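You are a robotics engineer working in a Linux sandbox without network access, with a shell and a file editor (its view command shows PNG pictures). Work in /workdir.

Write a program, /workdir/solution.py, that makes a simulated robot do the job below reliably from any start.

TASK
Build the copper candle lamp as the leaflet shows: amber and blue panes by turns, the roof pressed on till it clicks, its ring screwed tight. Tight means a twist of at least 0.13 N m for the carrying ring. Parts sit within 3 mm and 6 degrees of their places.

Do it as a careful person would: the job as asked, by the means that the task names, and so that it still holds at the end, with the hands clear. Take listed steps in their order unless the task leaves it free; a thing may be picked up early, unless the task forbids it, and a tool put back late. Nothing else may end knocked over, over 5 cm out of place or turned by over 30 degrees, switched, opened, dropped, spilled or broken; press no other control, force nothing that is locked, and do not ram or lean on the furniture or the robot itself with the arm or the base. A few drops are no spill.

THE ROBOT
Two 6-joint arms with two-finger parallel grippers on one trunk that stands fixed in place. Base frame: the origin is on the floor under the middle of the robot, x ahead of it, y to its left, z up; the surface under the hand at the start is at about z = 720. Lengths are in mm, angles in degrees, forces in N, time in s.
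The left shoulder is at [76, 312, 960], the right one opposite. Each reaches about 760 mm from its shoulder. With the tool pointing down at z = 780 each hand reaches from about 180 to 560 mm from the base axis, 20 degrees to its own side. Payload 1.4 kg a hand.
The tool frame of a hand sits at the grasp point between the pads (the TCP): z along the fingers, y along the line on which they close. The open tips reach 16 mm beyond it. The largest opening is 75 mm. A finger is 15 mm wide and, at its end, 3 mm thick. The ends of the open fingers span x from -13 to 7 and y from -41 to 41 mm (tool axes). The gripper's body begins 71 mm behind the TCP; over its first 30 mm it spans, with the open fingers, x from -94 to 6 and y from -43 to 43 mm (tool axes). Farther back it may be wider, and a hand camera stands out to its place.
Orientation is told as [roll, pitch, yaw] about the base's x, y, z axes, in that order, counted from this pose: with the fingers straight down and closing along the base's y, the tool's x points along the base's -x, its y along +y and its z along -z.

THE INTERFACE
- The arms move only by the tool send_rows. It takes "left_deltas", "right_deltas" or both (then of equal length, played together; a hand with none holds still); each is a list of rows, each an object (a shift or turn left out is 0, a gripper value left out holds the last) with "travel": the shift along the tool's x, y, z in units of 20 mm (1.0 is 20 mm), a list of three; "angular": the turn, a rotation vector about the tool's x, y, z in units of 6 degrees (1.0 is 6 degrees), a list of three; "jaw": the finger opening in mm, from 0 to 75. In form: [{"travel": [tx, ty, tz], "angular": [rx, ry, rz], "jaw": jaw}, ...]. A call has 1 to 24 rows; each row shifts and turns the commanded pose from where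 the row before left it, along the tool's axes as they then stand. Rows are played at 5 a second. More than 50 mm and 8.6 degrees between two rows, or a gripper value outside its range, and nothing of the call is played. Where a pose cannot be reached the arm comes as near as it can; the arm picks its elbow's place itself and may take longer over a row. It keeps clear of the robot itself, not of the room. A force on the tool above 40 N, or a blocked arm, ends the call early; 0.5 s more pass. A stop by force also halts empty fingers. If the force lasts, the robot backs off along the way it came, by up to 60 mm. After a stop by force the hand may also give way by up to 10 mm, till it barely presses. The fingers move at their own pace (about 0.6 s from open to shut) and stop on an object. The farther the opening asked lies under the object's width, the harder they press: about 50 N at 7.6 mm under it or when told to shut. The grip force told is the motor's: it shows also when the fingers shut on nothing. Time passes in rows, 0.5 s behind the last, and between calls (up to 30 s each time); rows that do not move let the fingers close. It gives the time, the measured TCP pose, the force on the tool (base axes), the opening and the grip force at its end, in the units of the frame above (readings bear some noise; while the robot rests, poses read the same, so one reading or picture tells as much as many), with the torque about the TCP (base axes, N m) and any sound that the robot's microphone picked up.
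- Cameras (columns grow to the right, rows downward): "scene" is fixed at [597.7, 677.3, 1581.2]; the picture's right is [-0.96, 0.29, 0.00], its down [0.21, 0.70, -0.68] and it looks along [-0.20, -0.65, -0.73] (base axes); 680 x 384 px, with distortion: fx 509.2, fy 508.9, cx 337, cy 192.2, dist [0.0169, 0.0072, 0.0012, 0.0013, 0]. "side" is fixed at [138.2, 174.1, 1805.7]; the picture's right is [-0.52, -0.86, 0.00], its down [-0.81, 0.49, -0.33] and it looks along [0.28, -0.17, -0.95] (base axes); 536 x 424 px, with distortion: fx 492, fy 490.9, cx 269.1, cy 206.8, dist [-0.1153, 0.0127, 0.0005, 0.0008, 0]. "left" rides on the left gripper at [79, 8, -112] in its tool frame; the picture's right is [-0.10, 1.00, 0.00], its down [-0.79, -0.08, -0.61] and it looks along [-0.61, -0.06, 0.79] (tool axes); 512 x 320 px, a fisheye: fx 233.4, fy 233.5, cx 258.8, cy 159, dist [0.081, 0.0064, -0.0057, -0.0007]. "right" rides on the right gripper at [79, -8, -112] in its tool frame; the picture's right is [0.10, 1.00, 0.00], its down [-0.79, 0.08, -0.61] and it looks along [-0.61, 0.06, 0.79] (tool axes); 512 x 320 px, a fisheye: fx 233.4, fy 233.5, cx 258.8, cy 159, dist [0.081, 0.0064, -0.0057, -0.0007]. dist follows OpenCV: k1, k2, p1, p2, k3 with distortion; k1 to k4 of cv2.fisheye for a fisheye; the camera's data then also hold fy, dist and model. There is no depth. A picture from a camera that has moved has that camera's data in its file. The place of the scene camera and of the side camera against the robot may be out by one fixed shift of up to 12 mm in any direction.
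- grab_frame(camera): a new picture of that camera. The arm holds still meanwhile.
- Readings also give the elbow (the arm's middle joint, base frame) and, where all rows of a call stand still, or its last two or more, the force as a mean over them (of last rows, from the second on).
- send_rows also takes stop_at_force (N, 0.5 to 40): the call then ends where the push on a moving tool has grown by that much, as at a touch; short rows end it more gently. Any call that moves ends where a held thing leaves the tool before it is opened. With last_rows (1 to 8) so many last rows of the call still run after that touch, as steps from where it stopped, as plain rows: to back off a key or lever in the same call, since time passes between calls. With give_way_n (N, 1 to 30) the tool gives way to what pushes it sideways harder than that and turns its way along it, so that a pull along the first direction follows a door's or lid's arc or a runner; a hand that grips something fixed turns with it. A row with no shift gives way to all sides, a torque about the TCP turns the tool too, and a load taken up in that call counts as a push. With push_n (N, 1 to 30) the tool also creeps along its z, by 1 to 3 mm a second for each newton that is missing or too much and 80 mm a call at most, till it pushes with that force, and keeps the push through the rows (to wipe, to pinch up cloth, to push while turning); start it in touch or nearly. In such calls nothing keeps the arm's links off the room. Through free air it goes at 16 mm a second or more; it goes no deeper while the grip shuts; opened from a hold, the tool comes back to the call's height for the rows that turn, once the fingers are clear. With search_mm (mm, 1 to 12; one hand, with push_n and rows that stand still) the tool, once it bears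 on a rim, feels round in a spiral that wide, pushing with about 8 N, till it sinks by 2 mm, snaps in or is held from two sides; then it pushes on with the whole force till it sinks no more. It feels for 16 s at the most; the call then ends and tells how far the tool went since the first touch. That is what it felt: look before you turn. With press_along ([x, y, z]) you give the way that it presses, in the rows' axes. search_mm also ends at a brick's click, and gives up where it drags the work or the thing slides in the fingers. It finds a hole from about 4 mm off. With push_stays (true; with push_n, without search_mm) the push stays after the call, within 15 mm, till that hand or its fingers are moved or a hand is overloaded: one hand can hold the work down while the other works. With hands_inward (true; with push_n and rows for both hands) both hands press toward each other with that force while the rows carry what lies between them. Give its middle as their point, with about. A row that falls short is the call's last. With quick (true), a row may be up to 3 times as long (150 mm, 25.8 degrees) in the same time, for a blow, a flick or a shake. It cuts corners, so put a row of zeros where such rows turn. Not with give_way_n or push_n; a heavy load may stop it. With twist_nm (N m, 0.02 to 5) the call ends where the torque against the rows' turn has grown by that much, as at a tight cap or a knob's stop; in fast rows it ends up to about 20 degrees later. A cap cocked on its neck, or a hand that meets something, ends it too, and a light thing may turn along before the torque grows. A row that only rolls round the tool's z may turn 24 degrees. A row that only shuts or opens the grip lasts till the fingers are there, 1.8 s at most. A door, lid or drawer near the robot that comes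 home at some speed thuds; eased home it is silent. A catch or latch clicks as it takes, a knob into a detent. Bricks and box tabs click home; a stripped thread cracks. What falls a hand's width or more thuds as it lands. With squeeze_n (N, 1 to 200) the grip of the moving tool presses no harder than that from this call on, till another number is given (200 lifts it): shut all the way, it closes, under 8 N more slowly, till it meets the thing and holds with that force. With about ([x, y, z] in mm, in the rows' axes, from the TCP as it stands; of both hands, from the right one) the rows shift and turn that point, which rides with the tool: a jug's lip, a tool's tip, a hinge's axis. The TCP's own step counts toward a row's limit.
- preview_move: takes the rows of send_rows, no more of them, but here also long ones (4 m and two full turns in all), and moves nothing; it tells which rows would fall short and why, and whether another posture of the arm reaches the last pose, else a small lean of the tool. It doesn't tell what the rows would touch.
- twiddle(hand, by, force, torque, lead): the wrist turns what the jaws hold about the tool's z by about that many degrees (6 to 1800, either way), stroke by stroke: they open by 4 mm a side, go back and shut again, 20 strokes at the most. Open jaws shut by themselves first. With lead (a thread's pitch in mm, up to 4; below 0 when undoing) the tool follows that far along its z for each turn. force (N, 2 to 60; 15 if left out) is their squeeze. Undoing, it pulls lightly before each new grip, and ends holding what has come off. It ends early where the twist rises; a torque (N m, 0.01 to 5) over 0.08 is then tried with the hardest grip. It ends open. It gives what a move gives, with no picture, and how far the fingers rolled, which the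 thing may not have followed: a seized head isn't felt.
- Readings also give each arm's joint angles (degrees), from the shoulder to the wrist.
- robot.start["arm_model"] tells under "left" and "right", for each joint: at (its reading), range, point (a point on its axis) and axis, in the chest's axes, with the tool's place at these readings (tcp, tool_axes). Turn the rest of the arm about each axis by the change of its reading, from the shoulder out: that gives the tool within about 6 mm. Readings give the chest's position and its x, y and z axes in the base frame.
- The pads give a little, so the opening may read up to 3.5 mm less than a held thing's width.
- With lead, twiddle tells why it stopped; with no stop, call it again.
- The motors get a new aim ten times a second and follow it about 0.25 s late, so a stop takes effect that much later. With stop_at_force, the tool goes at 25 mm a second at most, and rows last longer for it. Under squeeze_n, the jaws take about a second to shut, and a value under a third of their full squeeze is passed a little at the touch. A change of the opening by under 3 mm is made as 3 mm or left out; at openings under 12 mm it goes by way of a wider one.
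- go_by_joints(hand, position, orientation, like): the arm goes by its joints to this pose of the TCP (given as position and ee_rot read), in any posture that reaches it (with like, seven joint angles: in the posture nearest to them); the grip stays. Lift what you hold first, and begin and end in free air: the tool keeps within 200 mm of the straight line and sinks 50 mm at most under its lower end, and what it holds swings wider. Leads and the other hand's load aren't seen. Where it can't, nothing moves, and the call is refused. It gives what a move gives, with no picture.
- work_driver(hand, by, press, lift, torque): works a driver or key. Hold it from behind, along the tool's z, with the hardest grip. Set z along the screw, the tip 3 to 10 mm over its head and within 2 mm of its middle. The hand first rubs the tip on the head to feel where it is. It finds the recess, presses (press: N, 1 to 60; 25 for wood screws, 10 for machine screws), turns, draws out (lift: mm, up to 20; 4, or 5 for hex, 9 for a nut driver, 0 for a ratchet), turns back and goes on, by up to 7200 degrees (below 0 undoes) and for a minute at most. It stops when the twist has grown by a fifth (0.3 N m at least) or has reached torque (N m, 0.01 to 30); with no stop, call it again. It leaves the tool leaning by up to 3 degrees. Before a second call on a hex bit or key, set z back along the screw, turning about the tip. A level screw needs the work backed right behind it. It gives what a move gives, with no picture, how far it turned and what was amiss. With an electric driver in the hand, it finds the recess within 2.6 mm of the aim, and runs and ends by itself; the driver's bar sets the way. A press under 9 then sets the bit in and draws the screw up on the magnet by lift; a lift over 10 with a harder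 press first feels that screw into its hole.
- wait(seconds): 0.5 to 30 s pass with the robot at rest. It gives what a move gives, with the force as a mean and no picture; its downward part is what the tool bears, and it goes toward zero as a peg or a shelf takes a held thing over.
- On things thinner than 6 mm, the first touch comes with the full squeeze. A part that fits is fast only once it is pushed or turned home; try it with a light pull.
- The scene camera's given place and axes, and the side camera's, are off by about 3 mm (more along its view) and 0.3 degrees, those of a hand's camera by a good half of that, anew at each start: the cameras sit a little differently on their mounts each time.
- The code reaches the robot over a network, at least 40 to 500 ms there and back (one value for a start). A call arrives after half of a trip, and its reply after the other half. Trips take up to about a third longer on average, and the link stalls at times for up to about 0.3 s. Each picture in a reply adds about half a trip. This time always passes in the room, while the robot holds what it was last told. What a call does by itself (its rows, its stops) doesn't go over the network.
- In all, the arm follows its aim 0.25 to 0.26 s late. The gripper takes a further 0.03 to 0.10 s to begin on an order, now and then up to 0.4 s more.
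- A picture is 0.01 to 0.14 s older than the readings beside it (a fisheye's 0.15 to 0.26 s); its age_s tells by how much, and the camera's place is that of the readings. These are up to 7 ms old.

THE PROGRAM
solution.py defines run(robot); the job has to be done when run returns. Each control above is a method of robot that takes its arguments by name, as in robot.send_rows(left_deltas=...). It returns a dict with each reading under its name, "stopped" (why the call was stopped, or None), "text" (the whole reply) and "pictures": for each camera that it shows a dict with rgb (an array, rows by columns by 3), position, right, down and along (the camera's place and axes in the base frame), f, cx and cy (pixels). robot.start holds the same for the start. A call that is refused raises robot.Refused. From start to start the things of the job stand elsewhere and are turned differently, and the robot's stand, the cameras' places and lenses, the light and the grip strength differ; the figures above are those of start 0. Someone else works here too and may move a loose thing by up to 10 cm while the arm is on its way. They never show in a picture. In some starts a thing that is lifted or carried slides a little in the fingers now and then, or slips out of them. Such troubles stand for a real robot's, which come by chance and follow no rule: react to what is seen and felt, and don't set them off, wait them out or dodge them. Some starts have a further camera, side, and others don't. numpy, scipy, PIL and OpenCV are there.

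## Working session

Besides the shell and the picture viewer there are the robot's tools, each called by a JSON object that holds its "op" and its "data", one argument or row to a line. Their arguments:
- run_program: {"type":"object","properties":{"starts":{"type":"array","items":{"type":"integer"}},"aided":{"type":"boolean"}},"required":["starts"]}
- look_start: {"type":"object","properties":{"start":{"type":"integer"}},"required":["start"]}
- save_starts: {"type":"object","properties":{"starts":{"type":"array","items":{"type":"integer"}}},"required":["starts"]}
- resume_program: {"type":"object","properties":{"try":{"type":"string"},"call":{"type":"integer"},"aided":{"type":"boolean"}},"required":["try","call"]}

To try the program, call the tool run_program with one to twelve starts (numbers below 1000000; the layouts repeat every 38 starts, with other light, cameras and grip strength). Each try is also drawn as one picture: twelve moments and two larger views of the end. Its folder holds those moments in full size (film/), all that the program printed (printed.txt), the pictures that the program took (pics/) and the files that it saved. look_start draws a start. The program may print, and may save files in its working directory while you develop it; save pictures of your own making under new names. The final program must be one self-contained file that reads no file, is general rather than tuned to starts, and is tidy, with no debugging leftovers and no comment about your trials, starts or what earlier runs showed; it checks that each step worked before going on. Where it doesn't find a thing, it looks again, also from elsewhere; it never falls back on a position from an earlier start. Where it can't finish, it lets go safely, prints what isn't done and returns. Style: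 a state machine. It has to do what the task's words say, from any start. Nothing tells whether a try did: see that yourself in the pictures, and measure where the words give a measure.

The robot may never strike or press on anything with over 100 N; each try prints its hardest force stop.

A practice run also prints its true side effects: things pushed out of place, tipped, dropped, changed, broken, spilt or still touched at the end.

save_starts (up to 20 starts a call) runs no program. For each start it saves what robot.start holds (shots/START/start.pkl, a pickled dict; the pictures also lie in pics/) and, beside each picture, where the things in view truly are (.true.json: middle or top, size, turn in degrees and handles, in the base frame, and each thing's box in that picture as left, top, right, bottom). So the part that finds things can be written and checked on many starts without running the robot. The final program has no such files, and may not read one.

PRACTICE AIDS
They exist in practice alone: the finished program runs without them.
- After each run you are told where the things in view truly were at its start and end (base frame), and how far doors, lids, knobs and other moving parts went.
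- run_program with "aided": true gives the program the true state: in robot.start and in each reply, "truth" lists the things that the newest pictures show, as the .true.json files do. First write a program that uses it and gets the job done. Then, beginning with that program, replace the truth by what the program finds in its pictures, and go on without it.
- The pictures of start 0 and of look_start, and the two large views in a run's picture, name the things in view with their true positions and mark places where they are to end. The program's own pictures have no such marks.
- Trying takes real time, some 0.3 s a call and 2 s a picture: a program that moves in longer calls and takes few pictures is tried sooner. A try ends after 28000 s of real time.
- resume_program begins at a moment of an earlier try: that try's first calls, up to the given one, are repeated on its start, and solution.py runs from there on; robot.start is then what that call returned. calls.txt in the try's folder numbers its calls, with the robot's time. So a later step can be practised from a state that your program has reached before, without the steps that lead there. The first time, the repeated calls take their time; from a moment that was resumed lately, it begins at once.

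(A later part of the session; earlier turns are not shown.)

{"op": "run_program", "data": {
  "starts": [135,147,148,149,150,151,152,153,154,155,156,157]
}}

```text
start 135: the program ran to its end; ended at 817 s after 531 calls; force stops 0; side effects: none; picture: runs/060_start135/film.png
truly, at the start (base frame, mm): copper frame middle [527.0, -32.0, 780.0], turned -95.0 degrees; candle holder middle [387.0, -136.0, 743.0], turned -72.0 degrees; short candle middle [401.0, 58.0, 750.0], turned 53.0 degrees; amber pane middle [478.0, 244.0, 777.0], turned -93.0 degrees; blue pane middle [474.0, 158.0, 777.0], turned -93.0 degrees; amber pane middle [524.0, 155.0, 777.0], turned -93.0 degrees; blue pane middle [528.0, 241.0, 777.0], turned -93.0 degrees; amber pane middle [578.0, 239.0, 777.0], turned -93.0 degrees; blue pane middle [574.0, 153.0, 777.0], turned -93.0 degrees; copper roof middle [561.0, -250.0, 765.0], turned -88.0 degrees; carrying ring middle [438.0, -254.0, 728.0], turned 16.0 degrees; button peg middle [440.0, 440.0, 748.0], turned 180.0 degrees; drilled stile middle [390.0, 700.0, 738.0], turned -90.0 degrees; button peg middle [490.0, 440.0, 748.0], turned 180.0 degrees; cedar rail middle [545.0, 440.0, 801.0], turned -90.0 degrees; plain stile middle [465.0, 700.0, 738.0], turned -90.0 degrees
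truly, at the end (base frame, mm): copper frame middle [392.0, 46.0, 780.0], turned -79.0 degrees; candle holder middle [392.0, 46.0, 756.0], turned -31.0 degrees; short candle middle [392.0, 46.0, 791.0], turned 71.0 degrees; amber pane middle [339.0, 36.0, 789.0], turned -79.0 degrees; blue pane middle [445.0, 56.0, 789.0], turned -79.0 degrees; amber pane middle [410.0, 97.0, 789.0], turned 161.0 degrees; blue pane middle [374.0, -5.0, 789.0], turned 161.0 degrees; amber pane middle [427.0, 5.0, 789.0], turned -139.0 degrees; blue pane middle [357.0, 87.0, 789.0], turned -139.0 degrees; copper roof middle [392.0, 46.0, 877.0], turned -20.0 degrees; carrying ring middle [392.0, 46.0, 940.0], turned -83.0 degrees; button peg middle [440.0, 440.0, 748.0], turned 180.0 degrees; button peg middle [490.0, 440.0, 748.0], turned 180.0 degrees; cedar rail middle [545.0, 440.0, 801.0], turned -90.0 degrees; rail rack middle [525.0, 440.0, 733.0], turned -90.0 degrees; cedar rail middle [605.0, 440.0, 801.0], turned -90.0 degrees
The lamp is built.

start 147: the program ran to its end; ended at 857 s after 558 calls; force stops 0; side effects: none; picture: runs/060_start147/film.png
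truly, at the start (base frame, mm): copper frame middle [484.0, 4.0, 780.0], turned -62.0 degrees; candle holder middle [529.0, -132.0, 743.0], turned 179.0 degrees; short candle middle [365.0, 178.0, 750.0], turned -2.0 degrees; amber pane middle [474.0, 274.0, 777.0], turned -98.0 degrees; blue pane middle [462.0, 189.0, 777.0], turned -98.0 degrees; amber pane middle [512.0, 181.0, 777.0], turned -98.0 degrees; blue pane middle [524.0, 267.0, 777.0], turned -98.0 degrees; amber pane middle [573.0, 259.0, 777.0], turned -98.0 degrees; blue pane middle [561.0, 174.0, 777.0], turned -98.0 degrees; copper roof middle [579.0, -260.0, 765.0], turned -88.0 degrees; carrying ring middle [382.0, -177.0, 728.0], turned -153.0 degrees; button peg middle [440.0, 490.0, 748.0], turned 180.0 degrees; button peg middle [490.0, 490.0, 748.0], turned 180.0 degrees; cedar rail middle [545.0, 490.0, 801.0], turned -90.0 degrees; drilled stile middle [390.0, 750.0, 738.0], turned -90.0 degrees; rail rack middle [525.0, 490.0, 733.0], turned -90.0 degrees
truly, at the end (base frame, mm): copper frame middle [386.0, 66.0, 780.0], turned -82.0 degrees; candle holder middle [387.0, 67.0, 756.0], turned 158.0 degrees; short candle middle [387.0, 67.0, 791.0], turned -38.0 degrees; amber pane middle [353.0, 109.0, 789.0], turned -142.0 degrees; blue pane middle [406.0, 116.0, 789.0], turned 158.0 degrees; amber pane middle [440.0, 74.0, 789.0], turned -82.0 degrees; blue pane middle [333.0, 58.0, 789.0], turned -82.0 degrees; amber pane middle [366.0, 16.0, 789.0], turned 158.0 degrees; blue pane middle [420.0, 24.0, 789.0], turned -142.0 degrees; copper roof middle [386.0, 66.0, 877.0], turned -82.0 degrees; carrying ring middle [386.0, 66.0, 940.0], turned -21.0 degrees; button peg middle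 [440.0, 490.0, 748.0], turned 180.0 degrees; button peg middle [490.0, 490.0, 748.0], turned 180.0 degrees; cedar rail middle [545.0, 490.0, 801.0], turned -90.0 degrees; rail rack middle [525.0, 490.0, 733.0], turned -90.0 degrees; pane rack middle [518.0, 224.0, 732.0], turned -98.0 degrees
The lamp is built.

start 148: the program ran to its end; ended at 975 s after 531 calls; force stops 0; side effects: none; picture: runs/060_start148/film.png
truly, at the start (base frame, mm): copper frame middle [543.0, 5.0, 780.0], turned -110.0 degrees; candle holder middle [380.0, -190.0, 743.0], turned -86.0 degrees; short candle middle [355.0, 107.0, 750.0], turned 141.0 degrees; amber pane middle [497.0, 296.0, 777.0], turned -108.0 degrees; blue pane middle [470.0, 214.0, 777.0], turned -108.0 degrees; amber pane middle [518.0, 199.0, 777.0], turned -108.0 degrees; blue pane middle [545.0, 281.0, 777.0], turned -108.0 degrees; amber pane middle [592.0, 265.0, 777.0], turned -108.0 degrees; blue pane middle [565.0, 183.0, 777.0], turned -108.0 degrees; copper roof middle [557.0, -216.0, 765.0], turned -103.0 degrees; carrying ring middle [381.0, -24.0, 728.0], turned 106.0 degrees; button peg middle [440.0, 490.0, 748.0], turned 180.0 degrees; drilled stile middle [390.0, 750.0, 738.0], turned -90.0 degrees; button peg middle [490.0, 490.0, 748.0], turned 180.0 degrees; cedar rail middle [545.0, 490.0, 801.0], turned -90.0 degrees; plain stile middle [465.0, 750.0, 738.0], turned -90.0 degrees
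truly, at the end (base frame, mm): copper frame middle [390.0, 99.0, 780.0], turned -140.0 degrees; candle holder middle [390.0, 99.0, 756.0], turned -59.0 degrees; short candle middle [390.0, 99.0, 791.0], turned 136.0 degrees; amber pane middle [337.0, 89.0, 789.0], turned -80.0 degrees; blue pane middle [372.0, 48.0, 789.0], turned 160.0 degrees; amber pane middle [408.0, 150.0, 789.0], turned 160.0 degrees; blue pane middle [355.0, 140.0, 789.0], turned -140.0 degrees; amber pane middle [425.0, 57.0, 789.0], turned -140.0 degrees; blue pane middle [443.0, 108.0, 789.0], turned -80.0 degrees; copper roof middle [390.0, 99.0, 877.0], turned -20.0 degrees; carrying ring middle [390.0, 99.0, 940.0], turned 161.0 degrees; button peg middle [440.0, 490.0, 748.0], turned 180.0 degrees; button peg middle [490.0, 490.0, 748.0], turned 180.0 degrees; cedar rail middle [545.0, 490.0, 801.0], turned -90.0 degrees; rail rack middle [525.0, 490.0, 733.0], turned -90.0 degrees; pane rack middle [531.0, 240.0, 732.0], turned -108.0 degrees
The lamp is built.

start 149: the program ran to its end; ended at 908 s after 542 calls; force stops 0; side effects: none; picture: runs/060_start149/film.png
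truly, at the start (base frame, mm): copper frame middle [457.0, -40.0, 780.0], turned -164.0 degrees; candle holder middle [302.0, -92.0, 743.0], turned -65.0 degrees; short candle middle [323.0, 156.0, 750.0], turned -102.0 degrees; amber pane middle [416.0, 198.0, 777.0], turned -79.0 degrees; blue pane middle [432.0, 114.0, 777.0], turned -79.0 degrees; amber pane middle [481.0, 123.0, 777.0], turned -79.0 degrees; blue pane middle [465.0, 208.0, 777.0], turned -79.0 degrees; amber pane middle [514.0, 217.0, 777.0], turned -79.0 degrees; blue pane middle [530.0, 132.0, 777.0], turned -79.0 degrees; copper roof middle [491.0, -369.0, 765.0], turned -80.0 degrees; carrying ring middle [353.0, -282.0, 728.0], turned 166.0 degrees; button peg middle [390.0, 440.0, 748.0], turned 180.0 degrees; button peg middle [440.0, 440.0, 748.0], turned 180.0 degrees; cedar rail middle [495.0, 440.0, 801.0], turned -90.0 degrees; drilled stile middle [340.0, 700.0, 738.0], turned -90.0 degrees; rail rack middle [475.0, 440.0, 733.0], turned -90.0 degrees
truly, at the end (base frame, mm): copper frame middle [336.0, 7.0, 780.0], turned -152.0 degrees; candle holder middle [336.0, 7.0, 756.0], turned -63.0 degrees; short candle middle [336.0, 7.0, 791.0], turned -106.0 degrees; amber pane middle [390.0, 5.0, 789.0], turned -92.0 degrees; blue pane middle [282.0, 8.0, 789.0], turned -92.0 degrees; amber pane middle [310.0, 54.0, 789.0], turned -152.0 degrees; blue pane middle [365.0, 52.0, 789.0], turned 148.0 degrees; amber pane middle [307.0, -39.0, 789.0], turned 148.0 degrees; blue pane middle [361.0, -41.0, 789.0], turned -152.0 degrees; copper roof middle [336.0, 7.0, 877.0], turned -32.0 degrees; carrying ring middle [336.0, 7.0, 940.0], turned 148.0 degrees; button peg middle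 [390.0, 440.0, 748.0], turned 180.0 degrees; cedar rail middle [495.0, 440.0, 801.0], turned -90.0 degrees; button peg middle [440.0, 440.0, 748.0], turned 180.0 degrees; rail rack middle [475.0, 440.0, 733.0], turned -90.0 degrees; cedar rail middle [555.0, 440.0, 801.0], turned -90.0 degrees
The lamp is built.

start 150: the program ran to its end; ended at 967 s after 525 calls; force stops 0; side effects: none; picture: runs/060_start150/film.png
truly, at the start (base frame, mm): copper frame middle [425.0, -55.0, 780.0], turned -175.0 degrees; candle holder middle [294.0, -74.0, 743.0], turned 28.0 degrees; short candle middle [248.0, 130.0, 750.0], turned -101.0 degrees; amber pane middle [318.0, 228.0, 777.0], turned -90.0 degrees; blue pane middle [318.0, 142.0, 777.0], turned -90.0 degrees; amber pane middle [368.0, 142.0, 777.0], turned -90.0 degrees; blue pane middle [368.0, 228.0, 777.0], turned -90.0 degrees; amber pane middle [418.0, 229.0, 777.0], turned -90.0 degrees; blue pane middle [418.0, 143.0, 777.0], turned -90.0 degrees; copper roof middle [545.0, -287.0, 765.0], turned -117.0 degrees; carrying ring middle [362.0, -227.0, 728.0], turned 83.0 degrees; pane rack middle [368.0, 185.0, 732.0], turned -90.0 degrees; candle lamp leaflet middle [649.0, 94.0, 853.0], turned -85.0 degrees; cedar rail middle [445.0, 490.0, 801.0], turned -90.0 degrees; button peg middle [390.0, 490.0, 748.0], turned 180.0 degrees; cedar rail middle [505.0, 490.0, 801.0], turned -90.0 degrees
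truly, at the end (base frame, mm): copper frame middle [327.0, 3.0, 780.0], turned 147.0 degrees; candle holder middle [326.0, 3.0, 756.0], turned 27.0 degrees; short candle middle [326.0, 4.0, 791.0], turned 165.0 degrees; amber pane middle [356.0, 49.0, 789.0], turned 147.0 degrees; blue pane middle [302.0, 51.0, 789.0], turned -153.0 degrees; amber pane middle [351.0, -45.0, 789.0], turned -153.0 degrees; blue pane middle [298.0, -42.0, 789.0], turned 147.0 degrees; amber pane middle [272.0, 6.0, 789.0], turned -93.0 degrees; blue pane middle [381.0, 0.0, 789.0], turned -93.0 degrees; copper roof middle [327.0, 3.0, 877.0], turned -93.0 degrees; carrying ring middle [327.0, 3.0, 940.0], turned 147.0 degrees; button peg middle [340.0, 490.0, 748.0], turned 180.0 degrees; cedar rail middle [445.0, 490.0, 801.0], turned -90.0 degrees; button peg middle [390.0, 490.0, 748.0], turned 180.0 degrees; cedar rail middle [505.0, 490.0, 801.0], turned -90.0 degrees; rail rack middle [425.0, 490.0, 733.0], turned -90.0 degrees
The lamp is built.

start 151: the program ran to its end; ended at 831 s after 516 calls; force stops 0; side effects: none; picture: runs/060_start151/film.png
truly, at the start (base frame, mm): copper frame middle [475.0, 71.0, 780.0], turned -94.0 degrees; candle holder middle [334.0, 5.0, 743.0], turned 165.0 degrees; short candle middle [365.0, 120.0, 750.0], turned 128.0 degrees; amber pane middle [430.0, 346.0, 777.0], turned -84.0 degrees; blue pane middle [440.0, 260.0, 777.0], turned -84.0 degrees; amber pane middle [490.0, 266.0, 777.0], turned -84.0 degrees; blue pane middle [480.0, 352.0, 777.0], turned -84.0 degrees; amber pane middle [530.0, 357.0, 777.0], turned -84.0 degrees; blue pane middle [539.0, 272.0, 777.0], turned -84.0 degrees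; copper roof middle [479.0, -129.0, 765.0], turned -107.0 degrees; carrying ring middle [335.0, -107.0, 728.0], turned -151.0 degrees; button peg middle [390.0, 540.0, 748.0], turned 180.0 degrees; button peg middle [440.0, 540.0, 748.0], turned 180.0 degrees; cedar rail middle [495.0, 540.0, 801.0], turned -90.0 degrees; rail rack middle [475.0, 540.0, 733.0], turned -90.0 degrees; drilled stile middle [340.0, 800.0, 738.0], turned -90.0 degrees
truly, at the end (base frame, mm): copper frame middle [407.0, 80.0, 780.0], turned -137.0 degrees; candle holder middle [407.0, 79.0, 756.0], turned 165.0 degrees; short candle middle [407.0, 80.0, 791.0], turned 86.0 degrees; amber pane middle [392.0, 28.0, 789.0], turned 164.0 degrees; blue pane middle [423.0, 131.0, 789.0], turned 163.0 degrees; amber pane middle [370.0, 119.0, 789.0], turned -137.0 degrees; blue pane middle [355.0, 67.0, 789.0], turned -76.0 degrees; amber pane middle [460.0, 92.0, 789.0], turned -77.0 degrees; blue pane middle [445.0, 40.0, 789.0], turned -137.0 degrees; copper roof middle [407.0, 80.0, 877.0], turned -77.0 degrees; carrying ring middle [407.0, 80.0, 940.0], turned 164.0 degrees; button peg middle [390.0, 540.0, 748.0], turned 180.0 degrees; cedar rail middle [495.0, 540.0, 801.0], turned -90.0 degrees; button peg middle [440.0, 540.0, 748.0], turned 180.0 degrees; pane rack middle [485.0, 309.0, 732.0], turned -84.0 degrees; rail rack middle [475.0, 540.0, 733.0], turned -90.0 degrees
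The lamp is built.

start 152: the program ran to its end; ended at 806 s after 531 calls; force stops 0; side effects: none; picture: runs/060_start152/film.png
truly, at the start (base frame, mm): copper frame middle [460.0, -56.0, 780.0], turned -146.0 degrees; candle holder middle [440.0, -229.0, 743.0], turned 93.0 degrees; short candle middle [370.0, 97.0, 750.0], turned 65.0 degrees; amber pane middle [509.0, 236.0, 777.0], turned -113.0 degrees; blue pane middle [474.0, 157.0, 777.0], turned -113.0 degrees; amber pane middle [520.0, 137.0, 777.0], turned -113.0 degrees; blue pane middle [554.0, 216.0, 777.0], turned -113.0 degrees; amber pane middle [600.0, 196.0, 777.0], turned -113.0 degrees; blue pane middle [566.0, 117.0, 777.0], turned -113.0 degrees; copper roof middle [572.0, -253.0, 765.0], turned -90.0 degrees; carrying ring middle [460.0, -386.0, 728.0], turned 161.0 degrees; button peg middle [440.0, 440.0, 748.0], turned 180.0 degrees; button peg middle [490.0, 440.0, 748.0], turned 180.0 degrees; cedar rail middle [545.0, 440.0, 801.0], turned -90.0 degrees; rail rack middle [525.0, 440.0, 733.0], turned -90.0 degrees; drilled stile middle [390.0, 700.0, 738.0], turned -90.0 degrees
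truly, at the end (base frame, mm): copper frame middle [390.0, 43.0, 780.0], turned -140.0 degrees; candle holder middle [390.0, 43.0, 756.0], turned 88.0 degrees; short candle middle [390.0, 43.0, 791.0], turned 25.0 degrees; amber pane middle [408.0, 94.0, 789.0], turned 160.0 degrees; blue pane middle [371.0, -8.0, 789.0], turned 160.0 degrees; amber pane middle [336.0, 34.0, 789.0], turned -80.0 degrees; blue pane middle [354.0, 85.0, 789.0], turned -140.0 degrees; amber pane middle [425.0, 2.0, 789.0], turned -140.0 degrees; blue pane middle [443.0, 53.0, 789.0], turned -80.0 degrees; copper roof middle [390.0, 43.0, 877.0], turned -80.0 degrees; carrying ring middle [390.0, 43.0, 940.0], turned 151.0 degrees; button peg middle [440.0, 440.0, 748.0], turned 180.0 degrees; button peg middle [490.0, 440.0, 748.0], turned 180.0 degrees; cedar rail middle [545.0, 440.0, 801.0], turned -90.0 degrees; rail rack middle [525.0, 440.0, 733.0], turned -90.0 degrees; cedar rail middle [605.0, 440.0, 801.0], turned -90.0 degrees
The lamp is built.

start 153: the program ran to its end; ended at 893 s after 546 calls; force stops 0; side effects: none; picture: runs/060_start153/film.png
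truly, at the start (base frame, mm): copper frame middle [446.0, -5.0, 780.0], turned -18.0 degrees; candle holder middle [446.0, -337.0, 743.0], turned -13.0 degrees; short candle middle [363.0, 208.0, 750.0], turned 115.0 degrees; amber pane middle [507.0, 241.0, 777.0], turned -88.0 degrees; blue pane middle [510.0, 155.0, 777.0], turned -88.0 degrees; amber pane middle [560.0, 157.0, 777.0], turned -88.0 degrees; blue pane middle [557.0, 243.0, 777.0], turned -88.0 degrees; amber pane middle [607.0, 245.0, 777.0], turned -88.0 degrees; blue pane middle [610.0, 159.0, 777.0], turned -88.0 degrees; copper roof middle [575.0, -230.0, 765.0], turned -90.0 degrees; carrying ring middle [449.0, -143.0, 728.0], turned 162.0 degrees; pane rack middle [558.0, 200.0, 732.0], turned -88.0 degrees; button peg middle [440.0, 490.0, 748.0], turned 180.0 degrees; button peg middle [490.0, 490.0, 748.0], turned 180.0 degrees; cedar rail middle [545.0, 490.0, 801.0], turned -90.0 degrees; rail rack middle [525.0, 490.0, 733.0], turned -90.0 degrees
truly, at the end (base frame, mm): copper frame middle [454.0, -5.0, 780.0], turned -33.0 degrees; candle holder middle [454.0, -5.0, 756.0], turned -18.0 degrees; short candle middle [454.0, -5.0, 791.0], turned 76.0 degrees; amber pane middle [479.0, -52.0, 789.0], turned -153.0 degrees; blue pane middle [429.0, 43.0, 789.0], turned -153.0 degrees; amber pane middle [400.0, -2.0, 789.0], turned -93.0 degrees; blue pane middle [424.0, -50.0, 789.0], turned 147.0 degrees; amber pane middle [483.0, 41.0, 789.0], turned 147.0 degrees; blue pane middle [507.0, -7.0, 789.0], turned -93.0 degrees; copper roof middle [454.0, -5.0, 877.0], turned -93.0 degrees; carrying ring middle [454.0, -5.0, 940.0], turned 157.0 degrees; button peg middle [440.0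, 490.0, 748.0], turned 180.0 degrees; button peg middle [490.0, 490.0, 748.0], turned 180.0 degrees; cedar rail middle [545.0, 490.0, 801.0], turned -90.0 degrees; rail rack middle [525.0, 490.0, 733.0], turned -90.0 degrees; cedar rail middle [605.0, 490.0, 801.0], turned -90.0 degrees
The lamp is built.

start 154: the program ran to its end; ended at 855 s after 550 calls; force stops 0; side effects: none; picture: runs/060_start154/film.png
truly, at the start (base frame, mm): copper frame middle [408.0, -50.0, 780.0], turned -95.0 degrees; candle holder middle [539.0, 20.0, 743.0], turned -18.0 degrees; short candle middle [361.0, 169.0, 750.0], turned -17.0 degrees; amber pane middle [495.0, 314.0, 777.0], turned -98.0 degrees; blue pane middle [483.0, 229.0, 777.0], turned -98.0 degrees; amber pane middle [532.0, 222.0, 777.0], turned -98.0 degrees; blue pane middle [544.0, 307.0, 777.0], turned -98.0 degrees; amber pane middle [594.0, 300.0, 777.0], turned -98.0 degrees; blue pane middle [582.0, 214.0, 777.0], turned -98.0 degrees; copper roof middle [572.0, -144.0, 765.0], turned -94.0 degrees; carrying ring middle [430.0, -213.0, 728.0], turned 66.0 degrees; button peg middle [440.0, 590.0, 748.0], turned 180.0 degrees; button peg middle [490.0, 590.0, 748.0], turned 180.0 degrees; cedar rail middle [545.0, 590.0, 801.0], turned -90.0 degrees; rail rack middle [525.0, 590.0, 733.0], turned -90.0 degrees; cedar rail middle [605.0, 590.0, 801.0], turned -90.0 degrees
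truly, at the end (base frame, mm): copper frame middle [391.0, 35.0, 780.0], turned -83.0 degrees; candle holder middle [391.0, 35.0, 756.0], turned -46.0 degrees; short candle middle [392.0, 35.0, 791.0], turned -45.0 degrees; amber pane middle [413.0, 85.0, 789.0], turned 157.0 degrees; blue pane middle [370.0, -15.0, 789.0], turned 157.0 degrees; amber pane middle [337.0, 29.0, 789.0], turned -83.0 degrees; blue pane middle [358.0, 78.0, 789.0], turned -143.0 degrees; amber pane middle [424.0, -8.0, 789.0], turned -143.0 degrees; blue pane middle [445.0, 41.0, 789.0], turned -83.0 degrees; copper roof middle [391.0, 35.0, 877.0], turned -23.0 degrees; carrying ring middle [391.0, 35.0, 940.0], turned 147.0 degrees; button peg middle [440.0, 590.0, 748.0], turned 180.0 degrees; pane rack middle [538.0, 264.0, 732.0], turned -98.0 degrees; button peg middle [490.0, 590.0, 748.0], turned 180.0 degrees; cedar rail middle [545.0, 590.0, 801.0], turned -90.0 degrees; rail rack middle [525.0, 590.0, 733.0], turned -90.0 degrees
The lamp is built.

start 155: the program ran to its end; ended at 822 s after 545 calls; force stops 1, the hardest at 40 N; side effects: none; picture: runs/060_start155/film.png
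truly, at the start (base frame, mm): copper frame middle [487.0, -27.0, 780.0], turned 95.0 degrees; candle holder middle [360.0, 5.0, 743.0], turned 163.0 degrees; short candle middle [313.0, 132.0, 750.0], turned -118.0 degrees; amber pane middle [433.0, 306.0, 777.0], turned -124.0 degrees; blue pane middle [384.0, 235.0, 777.0], turned -124.0 degrees; amber pane middle [426.0, 207.0, 777.0], turned -124.0 degrees; blue pane middle [474.0, 278.0, 777.0], turned -124.0 degrees; amber pane middle [516.0, 249.0, 777.0], turned -124.0 degrees; blue pane middle [467.0, 178.0, 777.0], turned -124.0 degrees; copper roof middle [564.0, -236.0, 765.0], turned -97.0 degrees; carrying ring middle [388.0, -171.0, 728.0], turned 51.0 degrees; pane rack middle [450.0, 242.0, 732.0], turned -124.0 degrees; cedar rail middle [495.0, 490.0, 801.0], turned -90.0 degrees; button peg middle [390.0, 490.0, 748.0], turned 180.0 degrees; button peg middle [440.0, 490.0, 748.0], turned 180.0 degrees; cedar rail middle [555.0, 490.0, 801.0], turned -90.0 degrees
truly, at the end (base frame, mm): copper frame middle [402.0, 43.0, 780.0], turned 89.0 degrees; candle holder middle [402.0, 42.0, 756.0], turned 165.0 degrees; short candle middle [402.0, 42.0, 791.0], turned -172.0 degrees; amber pane middle [430.0, 89.0, 789.0], turned 149.0 degrees; blue pane middle [374.0, -4.0, 789.0], turned 149.0 degrees; amber pane middle [348.0, 44.0, 789.0], turned -91.0 degrees; blue pane middle [376.0, 90.0, 789.0], turned -151.0 degrees; amber pane middle [428.0, -4.0, 789.0], turned -151.0 degrees; blue pane middle [456.0, 41.0, 789.0], turned -91.0 degrees; copper roof middle [402.0, 43.0, 877.0], turned -31.0 degrees; carrying ring middle [402.0, 43.0, 940.0], turned 139.0 degrees; button peg middle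 [390.0, 490.0, 748.0], turned 180.0 degrees; cedar rail middle [495.0, 490.0, 801.0], turned -90.0 degrees; button peg middle [440.0, 490.0, 748.0], turned 180.0 degrees; pane rack middle [450.0, 242.0, 732.0], turned -124.0 degrees; cedar rail middle [555.0, 490.0, 801.0], turned -90.0 degrees
Setback: the left arm was stopped on its way
The lamp is built.

start 156: the program ran to its end; ended at 770 s after 540 calls; force stops 0; side effects: none; picture: runs/060_start156/film.png
truly, at the start (base frame, mm): copper frame middle [408.0, -27.0, 780.0], turned -83.0 degrees; candle holder middle [284.0, -127.0, 743.0], turned 10.0 degrees; short candle middle [266.0, 56.0, 750.0], turned 139.0 degrees; amber pane middle [288.0, 246.0, 777.0], turned -101.0 degrees; blue pane middle [272.0, 162.0, 777.0], turned -101.0 degrees; amber pane middle [321.0, 152.0, 777.0], turned -101.0 degrees; blue pane middle [337.0, 237.0, 777.0], turned -101.0 degrees; amber pane middle [386.0, 227.0, 777.0], turned -101.0 degrees; blue pane middle [370.0, 143.0, 777.0], turned -101.0 degrees; copper roof middle [453.0, -283.0, 765.0], turned -82.0 degrees; carrying ring middle [274.0, -196.0, 728.0], turned 88.0 degrees; pane rack middle [329.0, 194.0, 732.0], turned -101.0 degrees; cedar rail middle [445.0, 440.0, 801.0], turned -90.0 degrees; button peg middle [340.0, 440.0, 748.0], turned 180.0 degrees; button peg middle [390.0, 440.0, 748.0], turned 180.0 degrees; cedar rail middle [505.0, 440.0, 801.0], turned -90.0 degrees
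truly, at the end (base frame, mm): copper frame middle [332.0, -4.0, 780.0], turned -98.0 degrees; candle holder middle [332.0, -5.0, 756.0], turned 13.0 degrees; short candle middle [331.0, -5.0, 791.0], turned 110.0 degrees; amber pane middle [278.0, 3.0, 789.0], turned -97.0 degrees; blue pane middle [311.0, 45.0, 789.0], turned -157.0 degrees; amber pane middle [353.0, -54.0, 789.0], turned -157.0 degrees; blue pane middle [299.0, -47.0, 789.0], turned 142.0 degrees; amber pane middle [365.0, 39.0, 789.0], turned 142.0 degrees; blue pane middle [385.0, -12.0, 789.0], turned -98.0 degrees; copper roof middle [332.0, -4.0, 877.0], turned -38.0 degrees; carrying ring middle [332.0, -4.0, 940.0], turned 142.0 degrees; button peg middle [340.0, 440.0, 748.0], turned 180.0 degrees; cedar rail middle [445.0, 440.0, 801.0], turned -90.0 degrees; button peg middle [390.0, 440.0, 748.0], turned 180.0 degrees; cedar rail middle [505.0, 440.0, 801.0], turned -90.0 degrees; rail rack middle [425.0, 440.0, 733.0], turned -90.0 degrees
The lamp is built.

start 157: the program ran to its end; ended at 868 s after 520 calls; force stops 0; side effects: none; picture: runs/060_start157/film.png
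truly, at the start (base frame, mm): copper frame middle [484.0, -56.0, 780.0], turned -86.0 degrees; candle holder middle [333.0, -8.0, 743.0], turned -89.0 degrees; short candle middle [318.0, 129.0, 750.0], turned -118.0 degrees; amber pane middle [394.0, 196.0, 777.0], turned -77.0 degrees; blue pane middle [414.0, 112.0, 777.0], turned -77.0 degrees; amber pane middle [462.0, 123.0, 777.0], turned -77.0 degrees; blue pane middle [443.0, 207.0, 777.0], turned -77.0 degrees; amber pane middle [491.0, 219.0, 777.0], turned -77.0 degrees; blue pane middle [511.0, 135.0, 777.0], turned -77.0 degrees; copper roof middle [522.0, -271.0, 765.0], turned -89.0 degrees; carrying ring middle [367.0, -236.0, 728.0], turned -38.0 degrees; button peg middle [390.0, 440.0, 748.0], turned 180.0 degrees; button peg middle [440.0, 440.0, 748.0], turned 180.0 degrees; cedar rail middle [495.0, 440.0, 801.0], turned -90.0 degrees; rail rack middle [475.0, 440.0, 733.0], turned -90.0 degrees; drilled stile middle [340.0, 700.0, 738.0], turned -90.0 degrees
truly, at the end (base frame, mm): copper frame middle [340.0, -14.0, 780.0], turned -94.0 degrees; candle holder middle [340.0, -14.0, 756.0], turned -139.0 degrees; short candle middle [340.0, -14.0, 791.0], turned -177.0 degrees; amber pane middle [370.0, 31.0, 789.0], turned -34.0 degrees; blue pane middle [316.0, 34.0, 789.0], turned -154.0 degrees; amber pane middle [364.0, -63.0, 789.0], turned -154.0 degrees; blue pane middle [394.0, -18.0, 789.0], turned -94.0 degrees; amber pane middle [286.0, -11.0, 789.0], turned -94.0 degrees; blue pane middle [310.0, -59.0, 789.0], turned 146.0 degrees; copper roof middle [340.0, -14.0, 877.0], turned -34.0 degrees; carrying ring middle [340.0, -14.0, 940.0], turned -34.0 degrees; button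 peg middle [390.0, 440.0, 748.0], turned 180.0 degrees; cedar rail middle [495.0, 440.0, 801.0], turned -90.0 degrees; button peg middle [440.0, 440.0, 748.0], turned 180.0 degrees; rail rack middle [475.0, 440.0, 733.0], turned -90.0 degrees; cedar rail middle [555.0, 440.0, 801.0], turned -90.0 degrees
Setback: the amber pane 3 does not show as it was held
The lamp is built.
```

```bash
cd /workdir && ls runs/060_start155/ && cat runs/060_start155/printed.txt && grep -n -i -E "stop|force" runs/060_start155/calls.txt | head -30; head -5 runs/060_start155/calls.txt | cut -c1-300; cat fn.sh
```

```text
calls.txt
film
film.png
pics
printed.txt
solution.py
Setback: the left arm was stopped on its way
The lamp is built.
1 2.2 s send_rows
2 3.8 s send_rows
3 3.9 s grab_frame
4 5.8 s send_rows
5 5.9 s grab_frame
r(){ awk -F'[][]' -v a=$2 -v b=$3 '$2>=a && $2<=b' /workdir/runs/$1/log.txt | grep -E "${4:-.}" | cut -c1-${5:-200}; }
```

View /workdir/runs/060_start155/film.png

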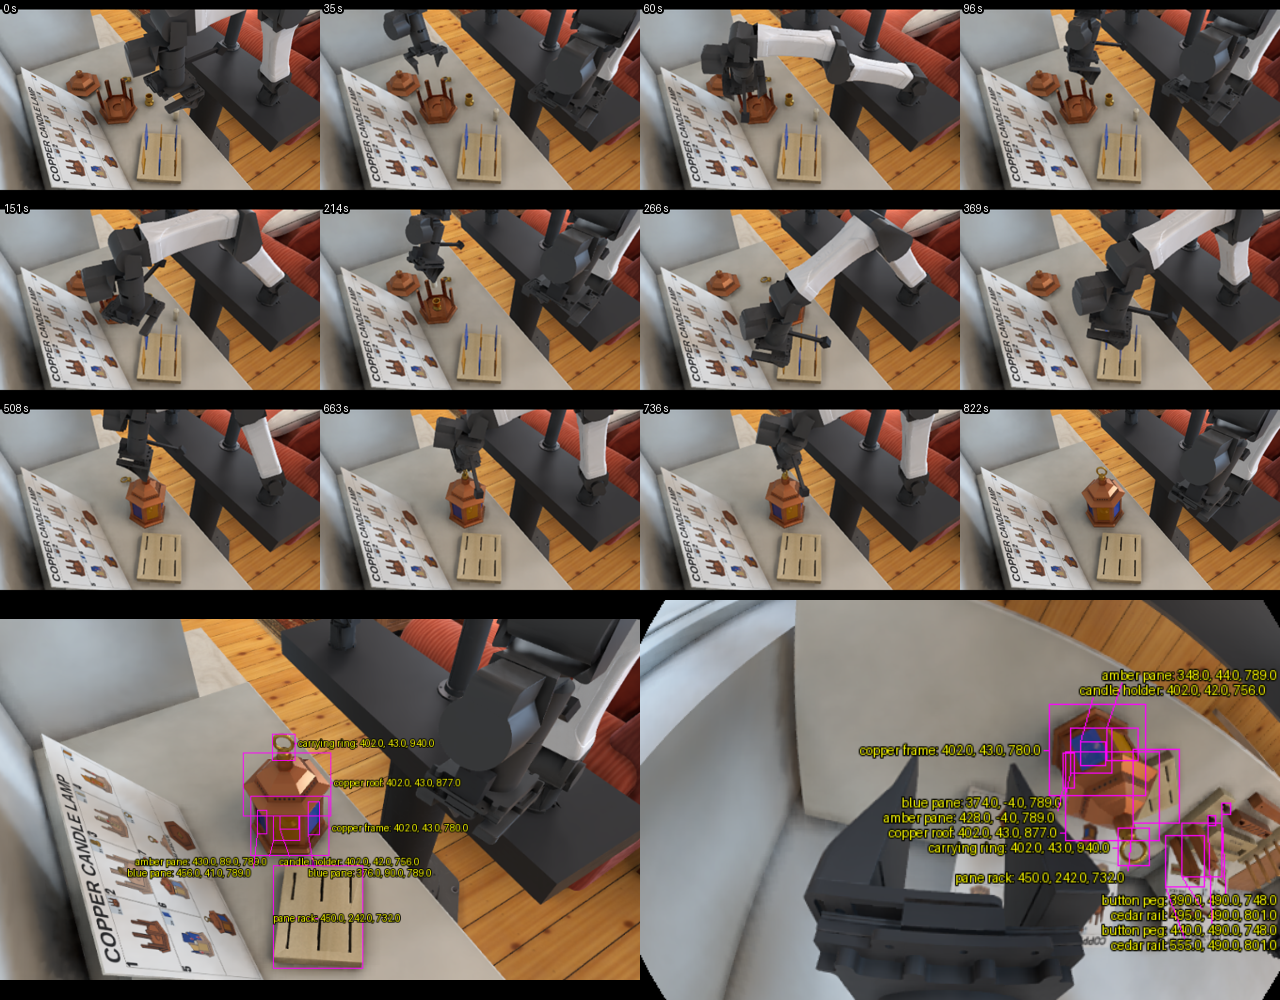

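```bash
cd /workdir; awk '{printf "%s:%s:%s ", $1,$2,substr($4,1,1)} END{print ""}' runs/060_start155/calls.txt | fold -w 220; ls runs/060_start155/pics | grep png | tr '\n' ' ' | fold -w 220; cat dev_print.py
```

```text
1:2.2:s 2:3.8:s 3:3.9:g 4:5.8:s 5:5.9:g 6:8.3:s 7:8.4:g 8:10.5:s 9:10.6:g 10:13.3:s 11:13.4:g 12:17.1:s 13:18.3:s 14:18.4:g 15:20.9:s 16:21.0:g 17:23.5:s 18:23.6:g 19:25.7:s 20:25.7:g 21:28.4:s 22:28.5:g 23:31.3:s 24:31.
4:g 25:34.8:s 26:34.9:g 27:40.4:s 28:40.5:g 29:43.9:s 30:44.0:g 31:45.6:s 32:45.7:g 33:49.1:s 34:54.2:s 35:54.3:g 36:60.0:s 37:61.2:s 38:61.3:g 39:63.1:s 40:64.7:w 41:65.5:s 42:66.5:s 43:67.3:s 44:71.0:s 45:71.0:g 46:73.
1:s 47:73.2:g 48:75.7:s 49:75.8:g 50:77.8:s 51:77.9:g 52:80.6:s 53:80.7:g 54:84.4:s 55:87.2:s 56:87.3:g 57:90.6:s 58:90.7:g 59:93.4:s 60:93.5:g 61:96.3:s 62:96.4:g 63:100.6:s 64:100.7:g 65:103.5:s 66:103.6:g 67:105.6:s 6
8:105.7:g 69:108.3:s 70:108.4:g 71:111.2:s 72:116.1:s 73:116.1:g 74:120.8:s 75:120.8:g 76:123.6:s 77:123.7:g 78:125.9:s 79:126.0:g 80:130.6:s 81:130.7:g 82:135.2:s 83:135.2:g 84:141.6:s 85:142.8:s 86:142.9:g 87:147.3:s 8
8:147.4:g 89:150.7:s 90:150.8:g 91:158.6:s 92:158.7:g 93:163.6:s 94:164.7:s 95:167.9:s 96:168.0:g 97:170.1:s 98:170.2:g 99:171.4:s 100:171.5:g 101:173.2:s 102:173.3:g 103:175.2:s 104:176.6:s 105:176.7:g 106:180.9:s 107:1
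81.0:g 108:182.2:s 109:182.3:g 110:185.6:s 111:185.7:g 112:187.2:s 113:187.3:g 114:189.9:s 115:190.0:g 116:191.9:s 117:193.4:s 118:195.4:s 119:199.6:s 120:199.6:g 121:201.7:s 122:201.8:g 123:203.3:s 124:203.3:g 125:204.8
:s 126:204.9:g 127:206.5:s 128:207.9:s 129:208.0:g 130:212.5:s 131:212.6:g 132:213.9:s 133:214.0:g 134:216.3:s 135:216.4:g 136:217.9:s 137:218.0:g 138:219.3:s 139:219.3:g 140:222.1:s 141:222.1:g 142:223.6:s 143:224.8:s 1
44:224.9:g 145:226.4:s 146:226.5:g 147:227.7:s 148:227.8:g 149:230.5:s 150:230.6:g 151:231.7:s 152:233.1:s 153:237.2:s 154:239.0:s 155:239.1:g 156:241.0:s 157:241.1:g 158:242.7:s 159:242.8:g 160:244.1:s 161:244.2:g 162:2
45.3:s 163:249.7:s 164:250.7:s 165:252.1:s 166:252.2:g 167:258.4:s 168:259.2:s 169:262.0:s 170:262.1:g 171:264.0:s 172:264.1:g 173:265.8:s 174:265.9:g 175:267.7:s 176:270.3:s 177:270.4:g 178:274.9:s 179:275.1:g 180:276.6
:s 181:276.7:g 182:278.0:s 183:278.1:g 184:281.0:s 185:281.1:g 186:282.9:s 187:283.0:g 188:284.8:s 189:286.7:s 190:287.6:s 191:289.1:s 192:289.1:g 193:291.0:s 194:294.2:s 195:294.3:g 196:296.1:s 197:296.2:g 198:297.9:s 1
99:298.0:g 200:299.9:s 201:302.4:s 202:302.5:g 203:307.1:s 204:307.2:g 205:308.8:s 206:308.9:g 207:310.3:s 208:310.4:g 209:313.3:s 210:313.5:g 211:315.4:s 212:315.5:g 213:317.3:s 214:319.1:s 215:320.1:s 216:321.5:s 217:3
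21.6:g 218:323.4:s 219:326.0:s 220:326.1:g 221:327.9:s 222:328.0:g 223:329.7:s 224:329.8:g 225:331.7:s 226:334.3:s 227:334.4:g 228:338.9:s 229:339.0:g 230:341.2:s 231:341.5:g 232:342.9:s 233:343.0:g 234:346.0:s 235:346.1
:g 236:347.8:s 237:348.1:g 238:350.5:s 239:352.3:s 240:353.1:s 241:354.5:s 242:354.6:g 243:356.2:s 244:359.3:s 245:359.4:g 246:361.2:s 247:361.3:g 248:363.0:s 249:363.1:g 250:364.4:s 251:364.4:g 252:366.5:s 253:369.1:s 2
54:369.2:g 255:373.4:s 256:373.5:g 257:374.9:s 258:375.0:g 259:376.4:s 260:376.5:g 261:379.5:s 262:379.6:g 263:381.5:s 264:381.6:g 265:383.4:s 266:385.2:s 267:386.2:s 268:387.6:s 269:387.6:g 270:389.1:s 271:391.4:s 272:3
91.4:g 273:393.3:s 274:393.4:g 275:395.3:s 276:395.4:g 277:397.2:s 278:399.8:s 279:399.9:g 280:404.4:s 281:404.4:g 282:405.7:s 283:405.8:g 284:409.1:s 285:409.2:g 286:410.9:s 287:410.9:g 288:412.8:s 289:414.6:s 290:415.6
:s 291:417.0:s 292:417.1:g 293:418.0:s 294:420.6:s 295:420.7:g 296:422.6:s 297:422.6:g 298:424.3:s 299:424.4:g 300:426.3:s 301:428.9:s 302:428.9:g 303:433.4:s 304:433.5:g 305:435.0:s 306:435.1:g 307:436.4:s 308:436.5:g 3
09:437.8:s 310:437.9:g 311:440.7:s 312:440.8:g 313:442.5:s 314:442.6:g 315:444.2:s 316:446.0:s 317:447.0:s 318:448.4:s 319:448.5:g 320:452.8:s 321:453.6:s 322:457.5:s 323:457.6:g 324:459.6:s 325:459.7:g 326:461.3:s 327:4
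61.4:g 328:463.0:s 329:464.4:s 330:464.5:g 331:470.9:s 332:472.6:s 333:476.8:s 334:476.9:g 335:478.1:s 336:478.2:g 337:479.5:s 338:479.6:g 339:480.9:s 340:481.0:g 341:482.4:s 342:482.4:g 343:495.3:s 344:495.4:g 345:496.6
:s 346:498.0:s 347:501.5:s 348:502.5:s 349:506.1:s 350:506.2:g 351:508.3:s 352:508.4:g 353:510.1:s 354:510.1:g 355:511.7:s 356:512.9:s 357:514.1:s 358:515.3:s 359:516.5:s 360:517.7:s 361:518.7:s 362:520.4:s 363:520.4:g 3
64:525.9:s 365:527.1:s 366:530.8:s 367:530.9:g 368:532.9:s 369:533.0:g 370:534.7:s 371:534.8:g 372:536.5:s 373:537.8:s 374:537.9:g 375:539.1:s 376:545.4:s 377:547.7:s 378:550.5:s 379:550.6:g 380:552.6:s 381:552.8:g 382:5
54.4:s 383:554.5:g 384:555.8:s 385:557.9:s 386:558.9:s 387:560.6:s 388:560.7:g 389:565.1:s 390:568.9:s 391:572.3:s 392:572.4:g 393:572.8:g 394:574.2:s 395:574.3:g 396:575.7:s 397:575.8:g 398:576.0:g 399:576.3:g 400:577.6
:s 401:577.7:g 402:580.1:s 403:580.4:g 404:583.5:s 405:587.6:s 406:588.6:s 407:590.2:s 408:590.3:g 409:591.7:s 410:596.7:s 411:596.8:g 412:599.1:s 413:599.2:g 414:600.4:s 415:602.0:s 416:606.2:s 417:607.3:s 418:609.0:s 4
19:609.0:g 420:610.4:s 421:615.2:s 422:615.2:g 423:617.3:s 424:617.4:g 425:618.7:s 426:620.6:s 427:624.8:s 428:625.8:s 429:627.4:s 430:627.6:g 431:629.1:s 432:633.3:s 433:633.4:g 434:635.7:s 435:635.8:g 436:637.0:s 437:6
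38.6:s 438:642.2:s 439:643.2:s 440:644.8:s 441:645.1:g 442:646.5:s 443:651.1:s 444:651.1:g 445:653.2:s 446:653.3:g 447:654.6:s 448:657.1:s 449:661.9:s 450:662.9:s 451:664.5:s 452:664.6:g 453:665.9:s 454:670.8:s 455:670.8
:g 456:673.1:s 457:673.2:g 458:674.5:s 459:676.3:s 460:680.5:s 461:681.5:s 462:683.1:s 463:683.2:g 464:684.5:s 465:689.1:s 466:689.2:g 467:691.3:s 468:691.3:g 469:692.6:s 470:694.7:s 471:698.9:s 472:699.9:s 473:701.5:s 4
74:701.6:g 475:703.0:s 476:707.9:s 477:707.9:g 478:710.2:s 479:710.3:g 480:711.6:s 481:713.2:s 482:717.4:s 483:718.4:s 484:720.1:s 485:720.2:g 486:721.5:s 487:725.9:s 488:726.0:g 489:728.0:s 490:728.1:g 491:729.4:s 492:7
31.5:s 493:735.7:s 494:736.7:s 495:738.3:s 496:738.4:g 497:739.7:s 498:744.4:s 499:744.5:g 500:746.8:s 501:746.8:g 502:748.1:s 503:749.7:s 504:754.3:s 505:755.3:s 506:756.9:s 507:757.0:g 508:758.3:s 509:762.9:s 510:763.0
:g 511:765.0:s 512:765.1:g 513:766.4:s 514:768.7:s 515:772.9:s 516:773.9:s 517:775.5:s 518:775.6:g 519:776.9:s 520:781.8:s 521:781.8:g 522:784.1:s 523:784.2:g 524:785.5:s 525:787.1:s 526:792.7:s 527:793.7:s 528:795.3:s 5
29:795.4:g 530:796.7:s 531:801.7:s 532:801.8:g 533:803.9:s 534:804.0:g 535:805.2:s 536:807.4:s 537:809.4:s 538:811.9:s 539:812.9:s 540:814.5:s 541:814.6:g 542:815.7:s 543:817.3:s 544:821.0:s 545:822.0:s 
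000_left.png 000_right.png 000_scene.png 000_side.png 003_left.png 006_left.png 008_left.png 010_left.png 013_left.png 017_right.png 019_right.png 022_right.png 024_right.png 026_right.png 029_right.png 032_right.png 035
_right.png 037_right.png 040_right.png 044_left.png 048_left.png 057_left.png 059_left.png 061_left.png 064_left.png 066_left.png 070_right.png 073_right.png 075_right.png 078_right.png 080_right.png 083_right.png 085_ri
ght.png 087_right.png 091_left.png 094_left.png 096_left.png 098_left.png 101_left.png 103_left.png 107_left.png 109_left.png 112_left.png 114_left.png 120_right.png 122_right.png 124_right.png 126_right.png 129_right.pn
g 132_right.png 134_right.png 136_right.png 138_right.png 140_right.png 146_right.png 148_right.png 151_right.png 153_right.png 156_right.png 158_right.png 160_right.png 163_right.png 165_right.png 167_right.png 169_righ
t.png 172_right.png 175_right.png 177_right.png 179_right.png 185_right.png 187_right.png 189_right.png 191_right.png 197_right.png 201_left.png 203_left.png 206_left.png 209_left.png 211_left.png 213_left.png 215_left.p
ng 218_left.png 220_left.png 225_left.png 228_left.png 231_left.png 233_left.png 236_left.png 238_left.png 240_left.png 242_left.png 245_left.png 247_left.png 252_left.png 255_left.png 257_left.png 259_left.png 263_left.
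png 265_left.png 267_left.png 269_left.png 271_left.png 273_left.png 279_left.png 282_left.png 284_left.png 286_left.png 288_left.png 292_left.png 294_left.png 296_left.png 298_left.png 300_left.png 302_left.png 307_left
.png 311_left.png 313_left.png 315_left.png 318_left.png 320_left.png 322_left.png 324_left.png 327_left.png 332_left.png 335_left.png 337_left.png 339_left.png 342_left.png 345_left.png 347_left.png 349_left.png 351_lef
t.png 353_left.png 355_left.png 360_left.png 365_right.png 367_right.png 369_right.png 372_right.png 376_left.png 378_left.png 380_left.png 382_left.png 385_left.png 387_left.png 393_left.png 396_left.png 398_left.png 40
7_left.png 411_right.png 413_right.png 415_right.png 419_right.png 424_left.png 426_left.png 428_left.png 433_right.png 438_right.png 439_left.png 441_left.png 443_left.png 444_right.png 445_left.png 447_left.png 449_lef
t.png 454_left.png 458_left.png 460_left.png 466_left.png 469_left.png 471_left.png 477_left.png 481_left.png 483_left.png 489_left.png 492_left.png 494_left.png 501_left.png 504_left.png 506_left.png 512_left.png 515_le
ft.png 517_left.png 524_left.png 527_left.png 529_left.png 535_left.png 538_left.png 540_left.png 547_left.png 550_left.png 552_left.png 558_left.png 561_left.png 563_left.png 570_left.png 573_left.png 575_left.png 581_l
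eft.png 584_left.png 586_left.png 593_left.png import pickle
def run(robot):
    s=robot.start
    print({k:v for k,v in s.items() if k not in('pictures','text','arm_model') and ('left' in k or 'reach' in k or k in('stopped','right_position','right_ee_rot'))})
    pickle.dump({k:v for k,v in s.items() if k!='pictures'},open('reply.pkl','wb'))
```

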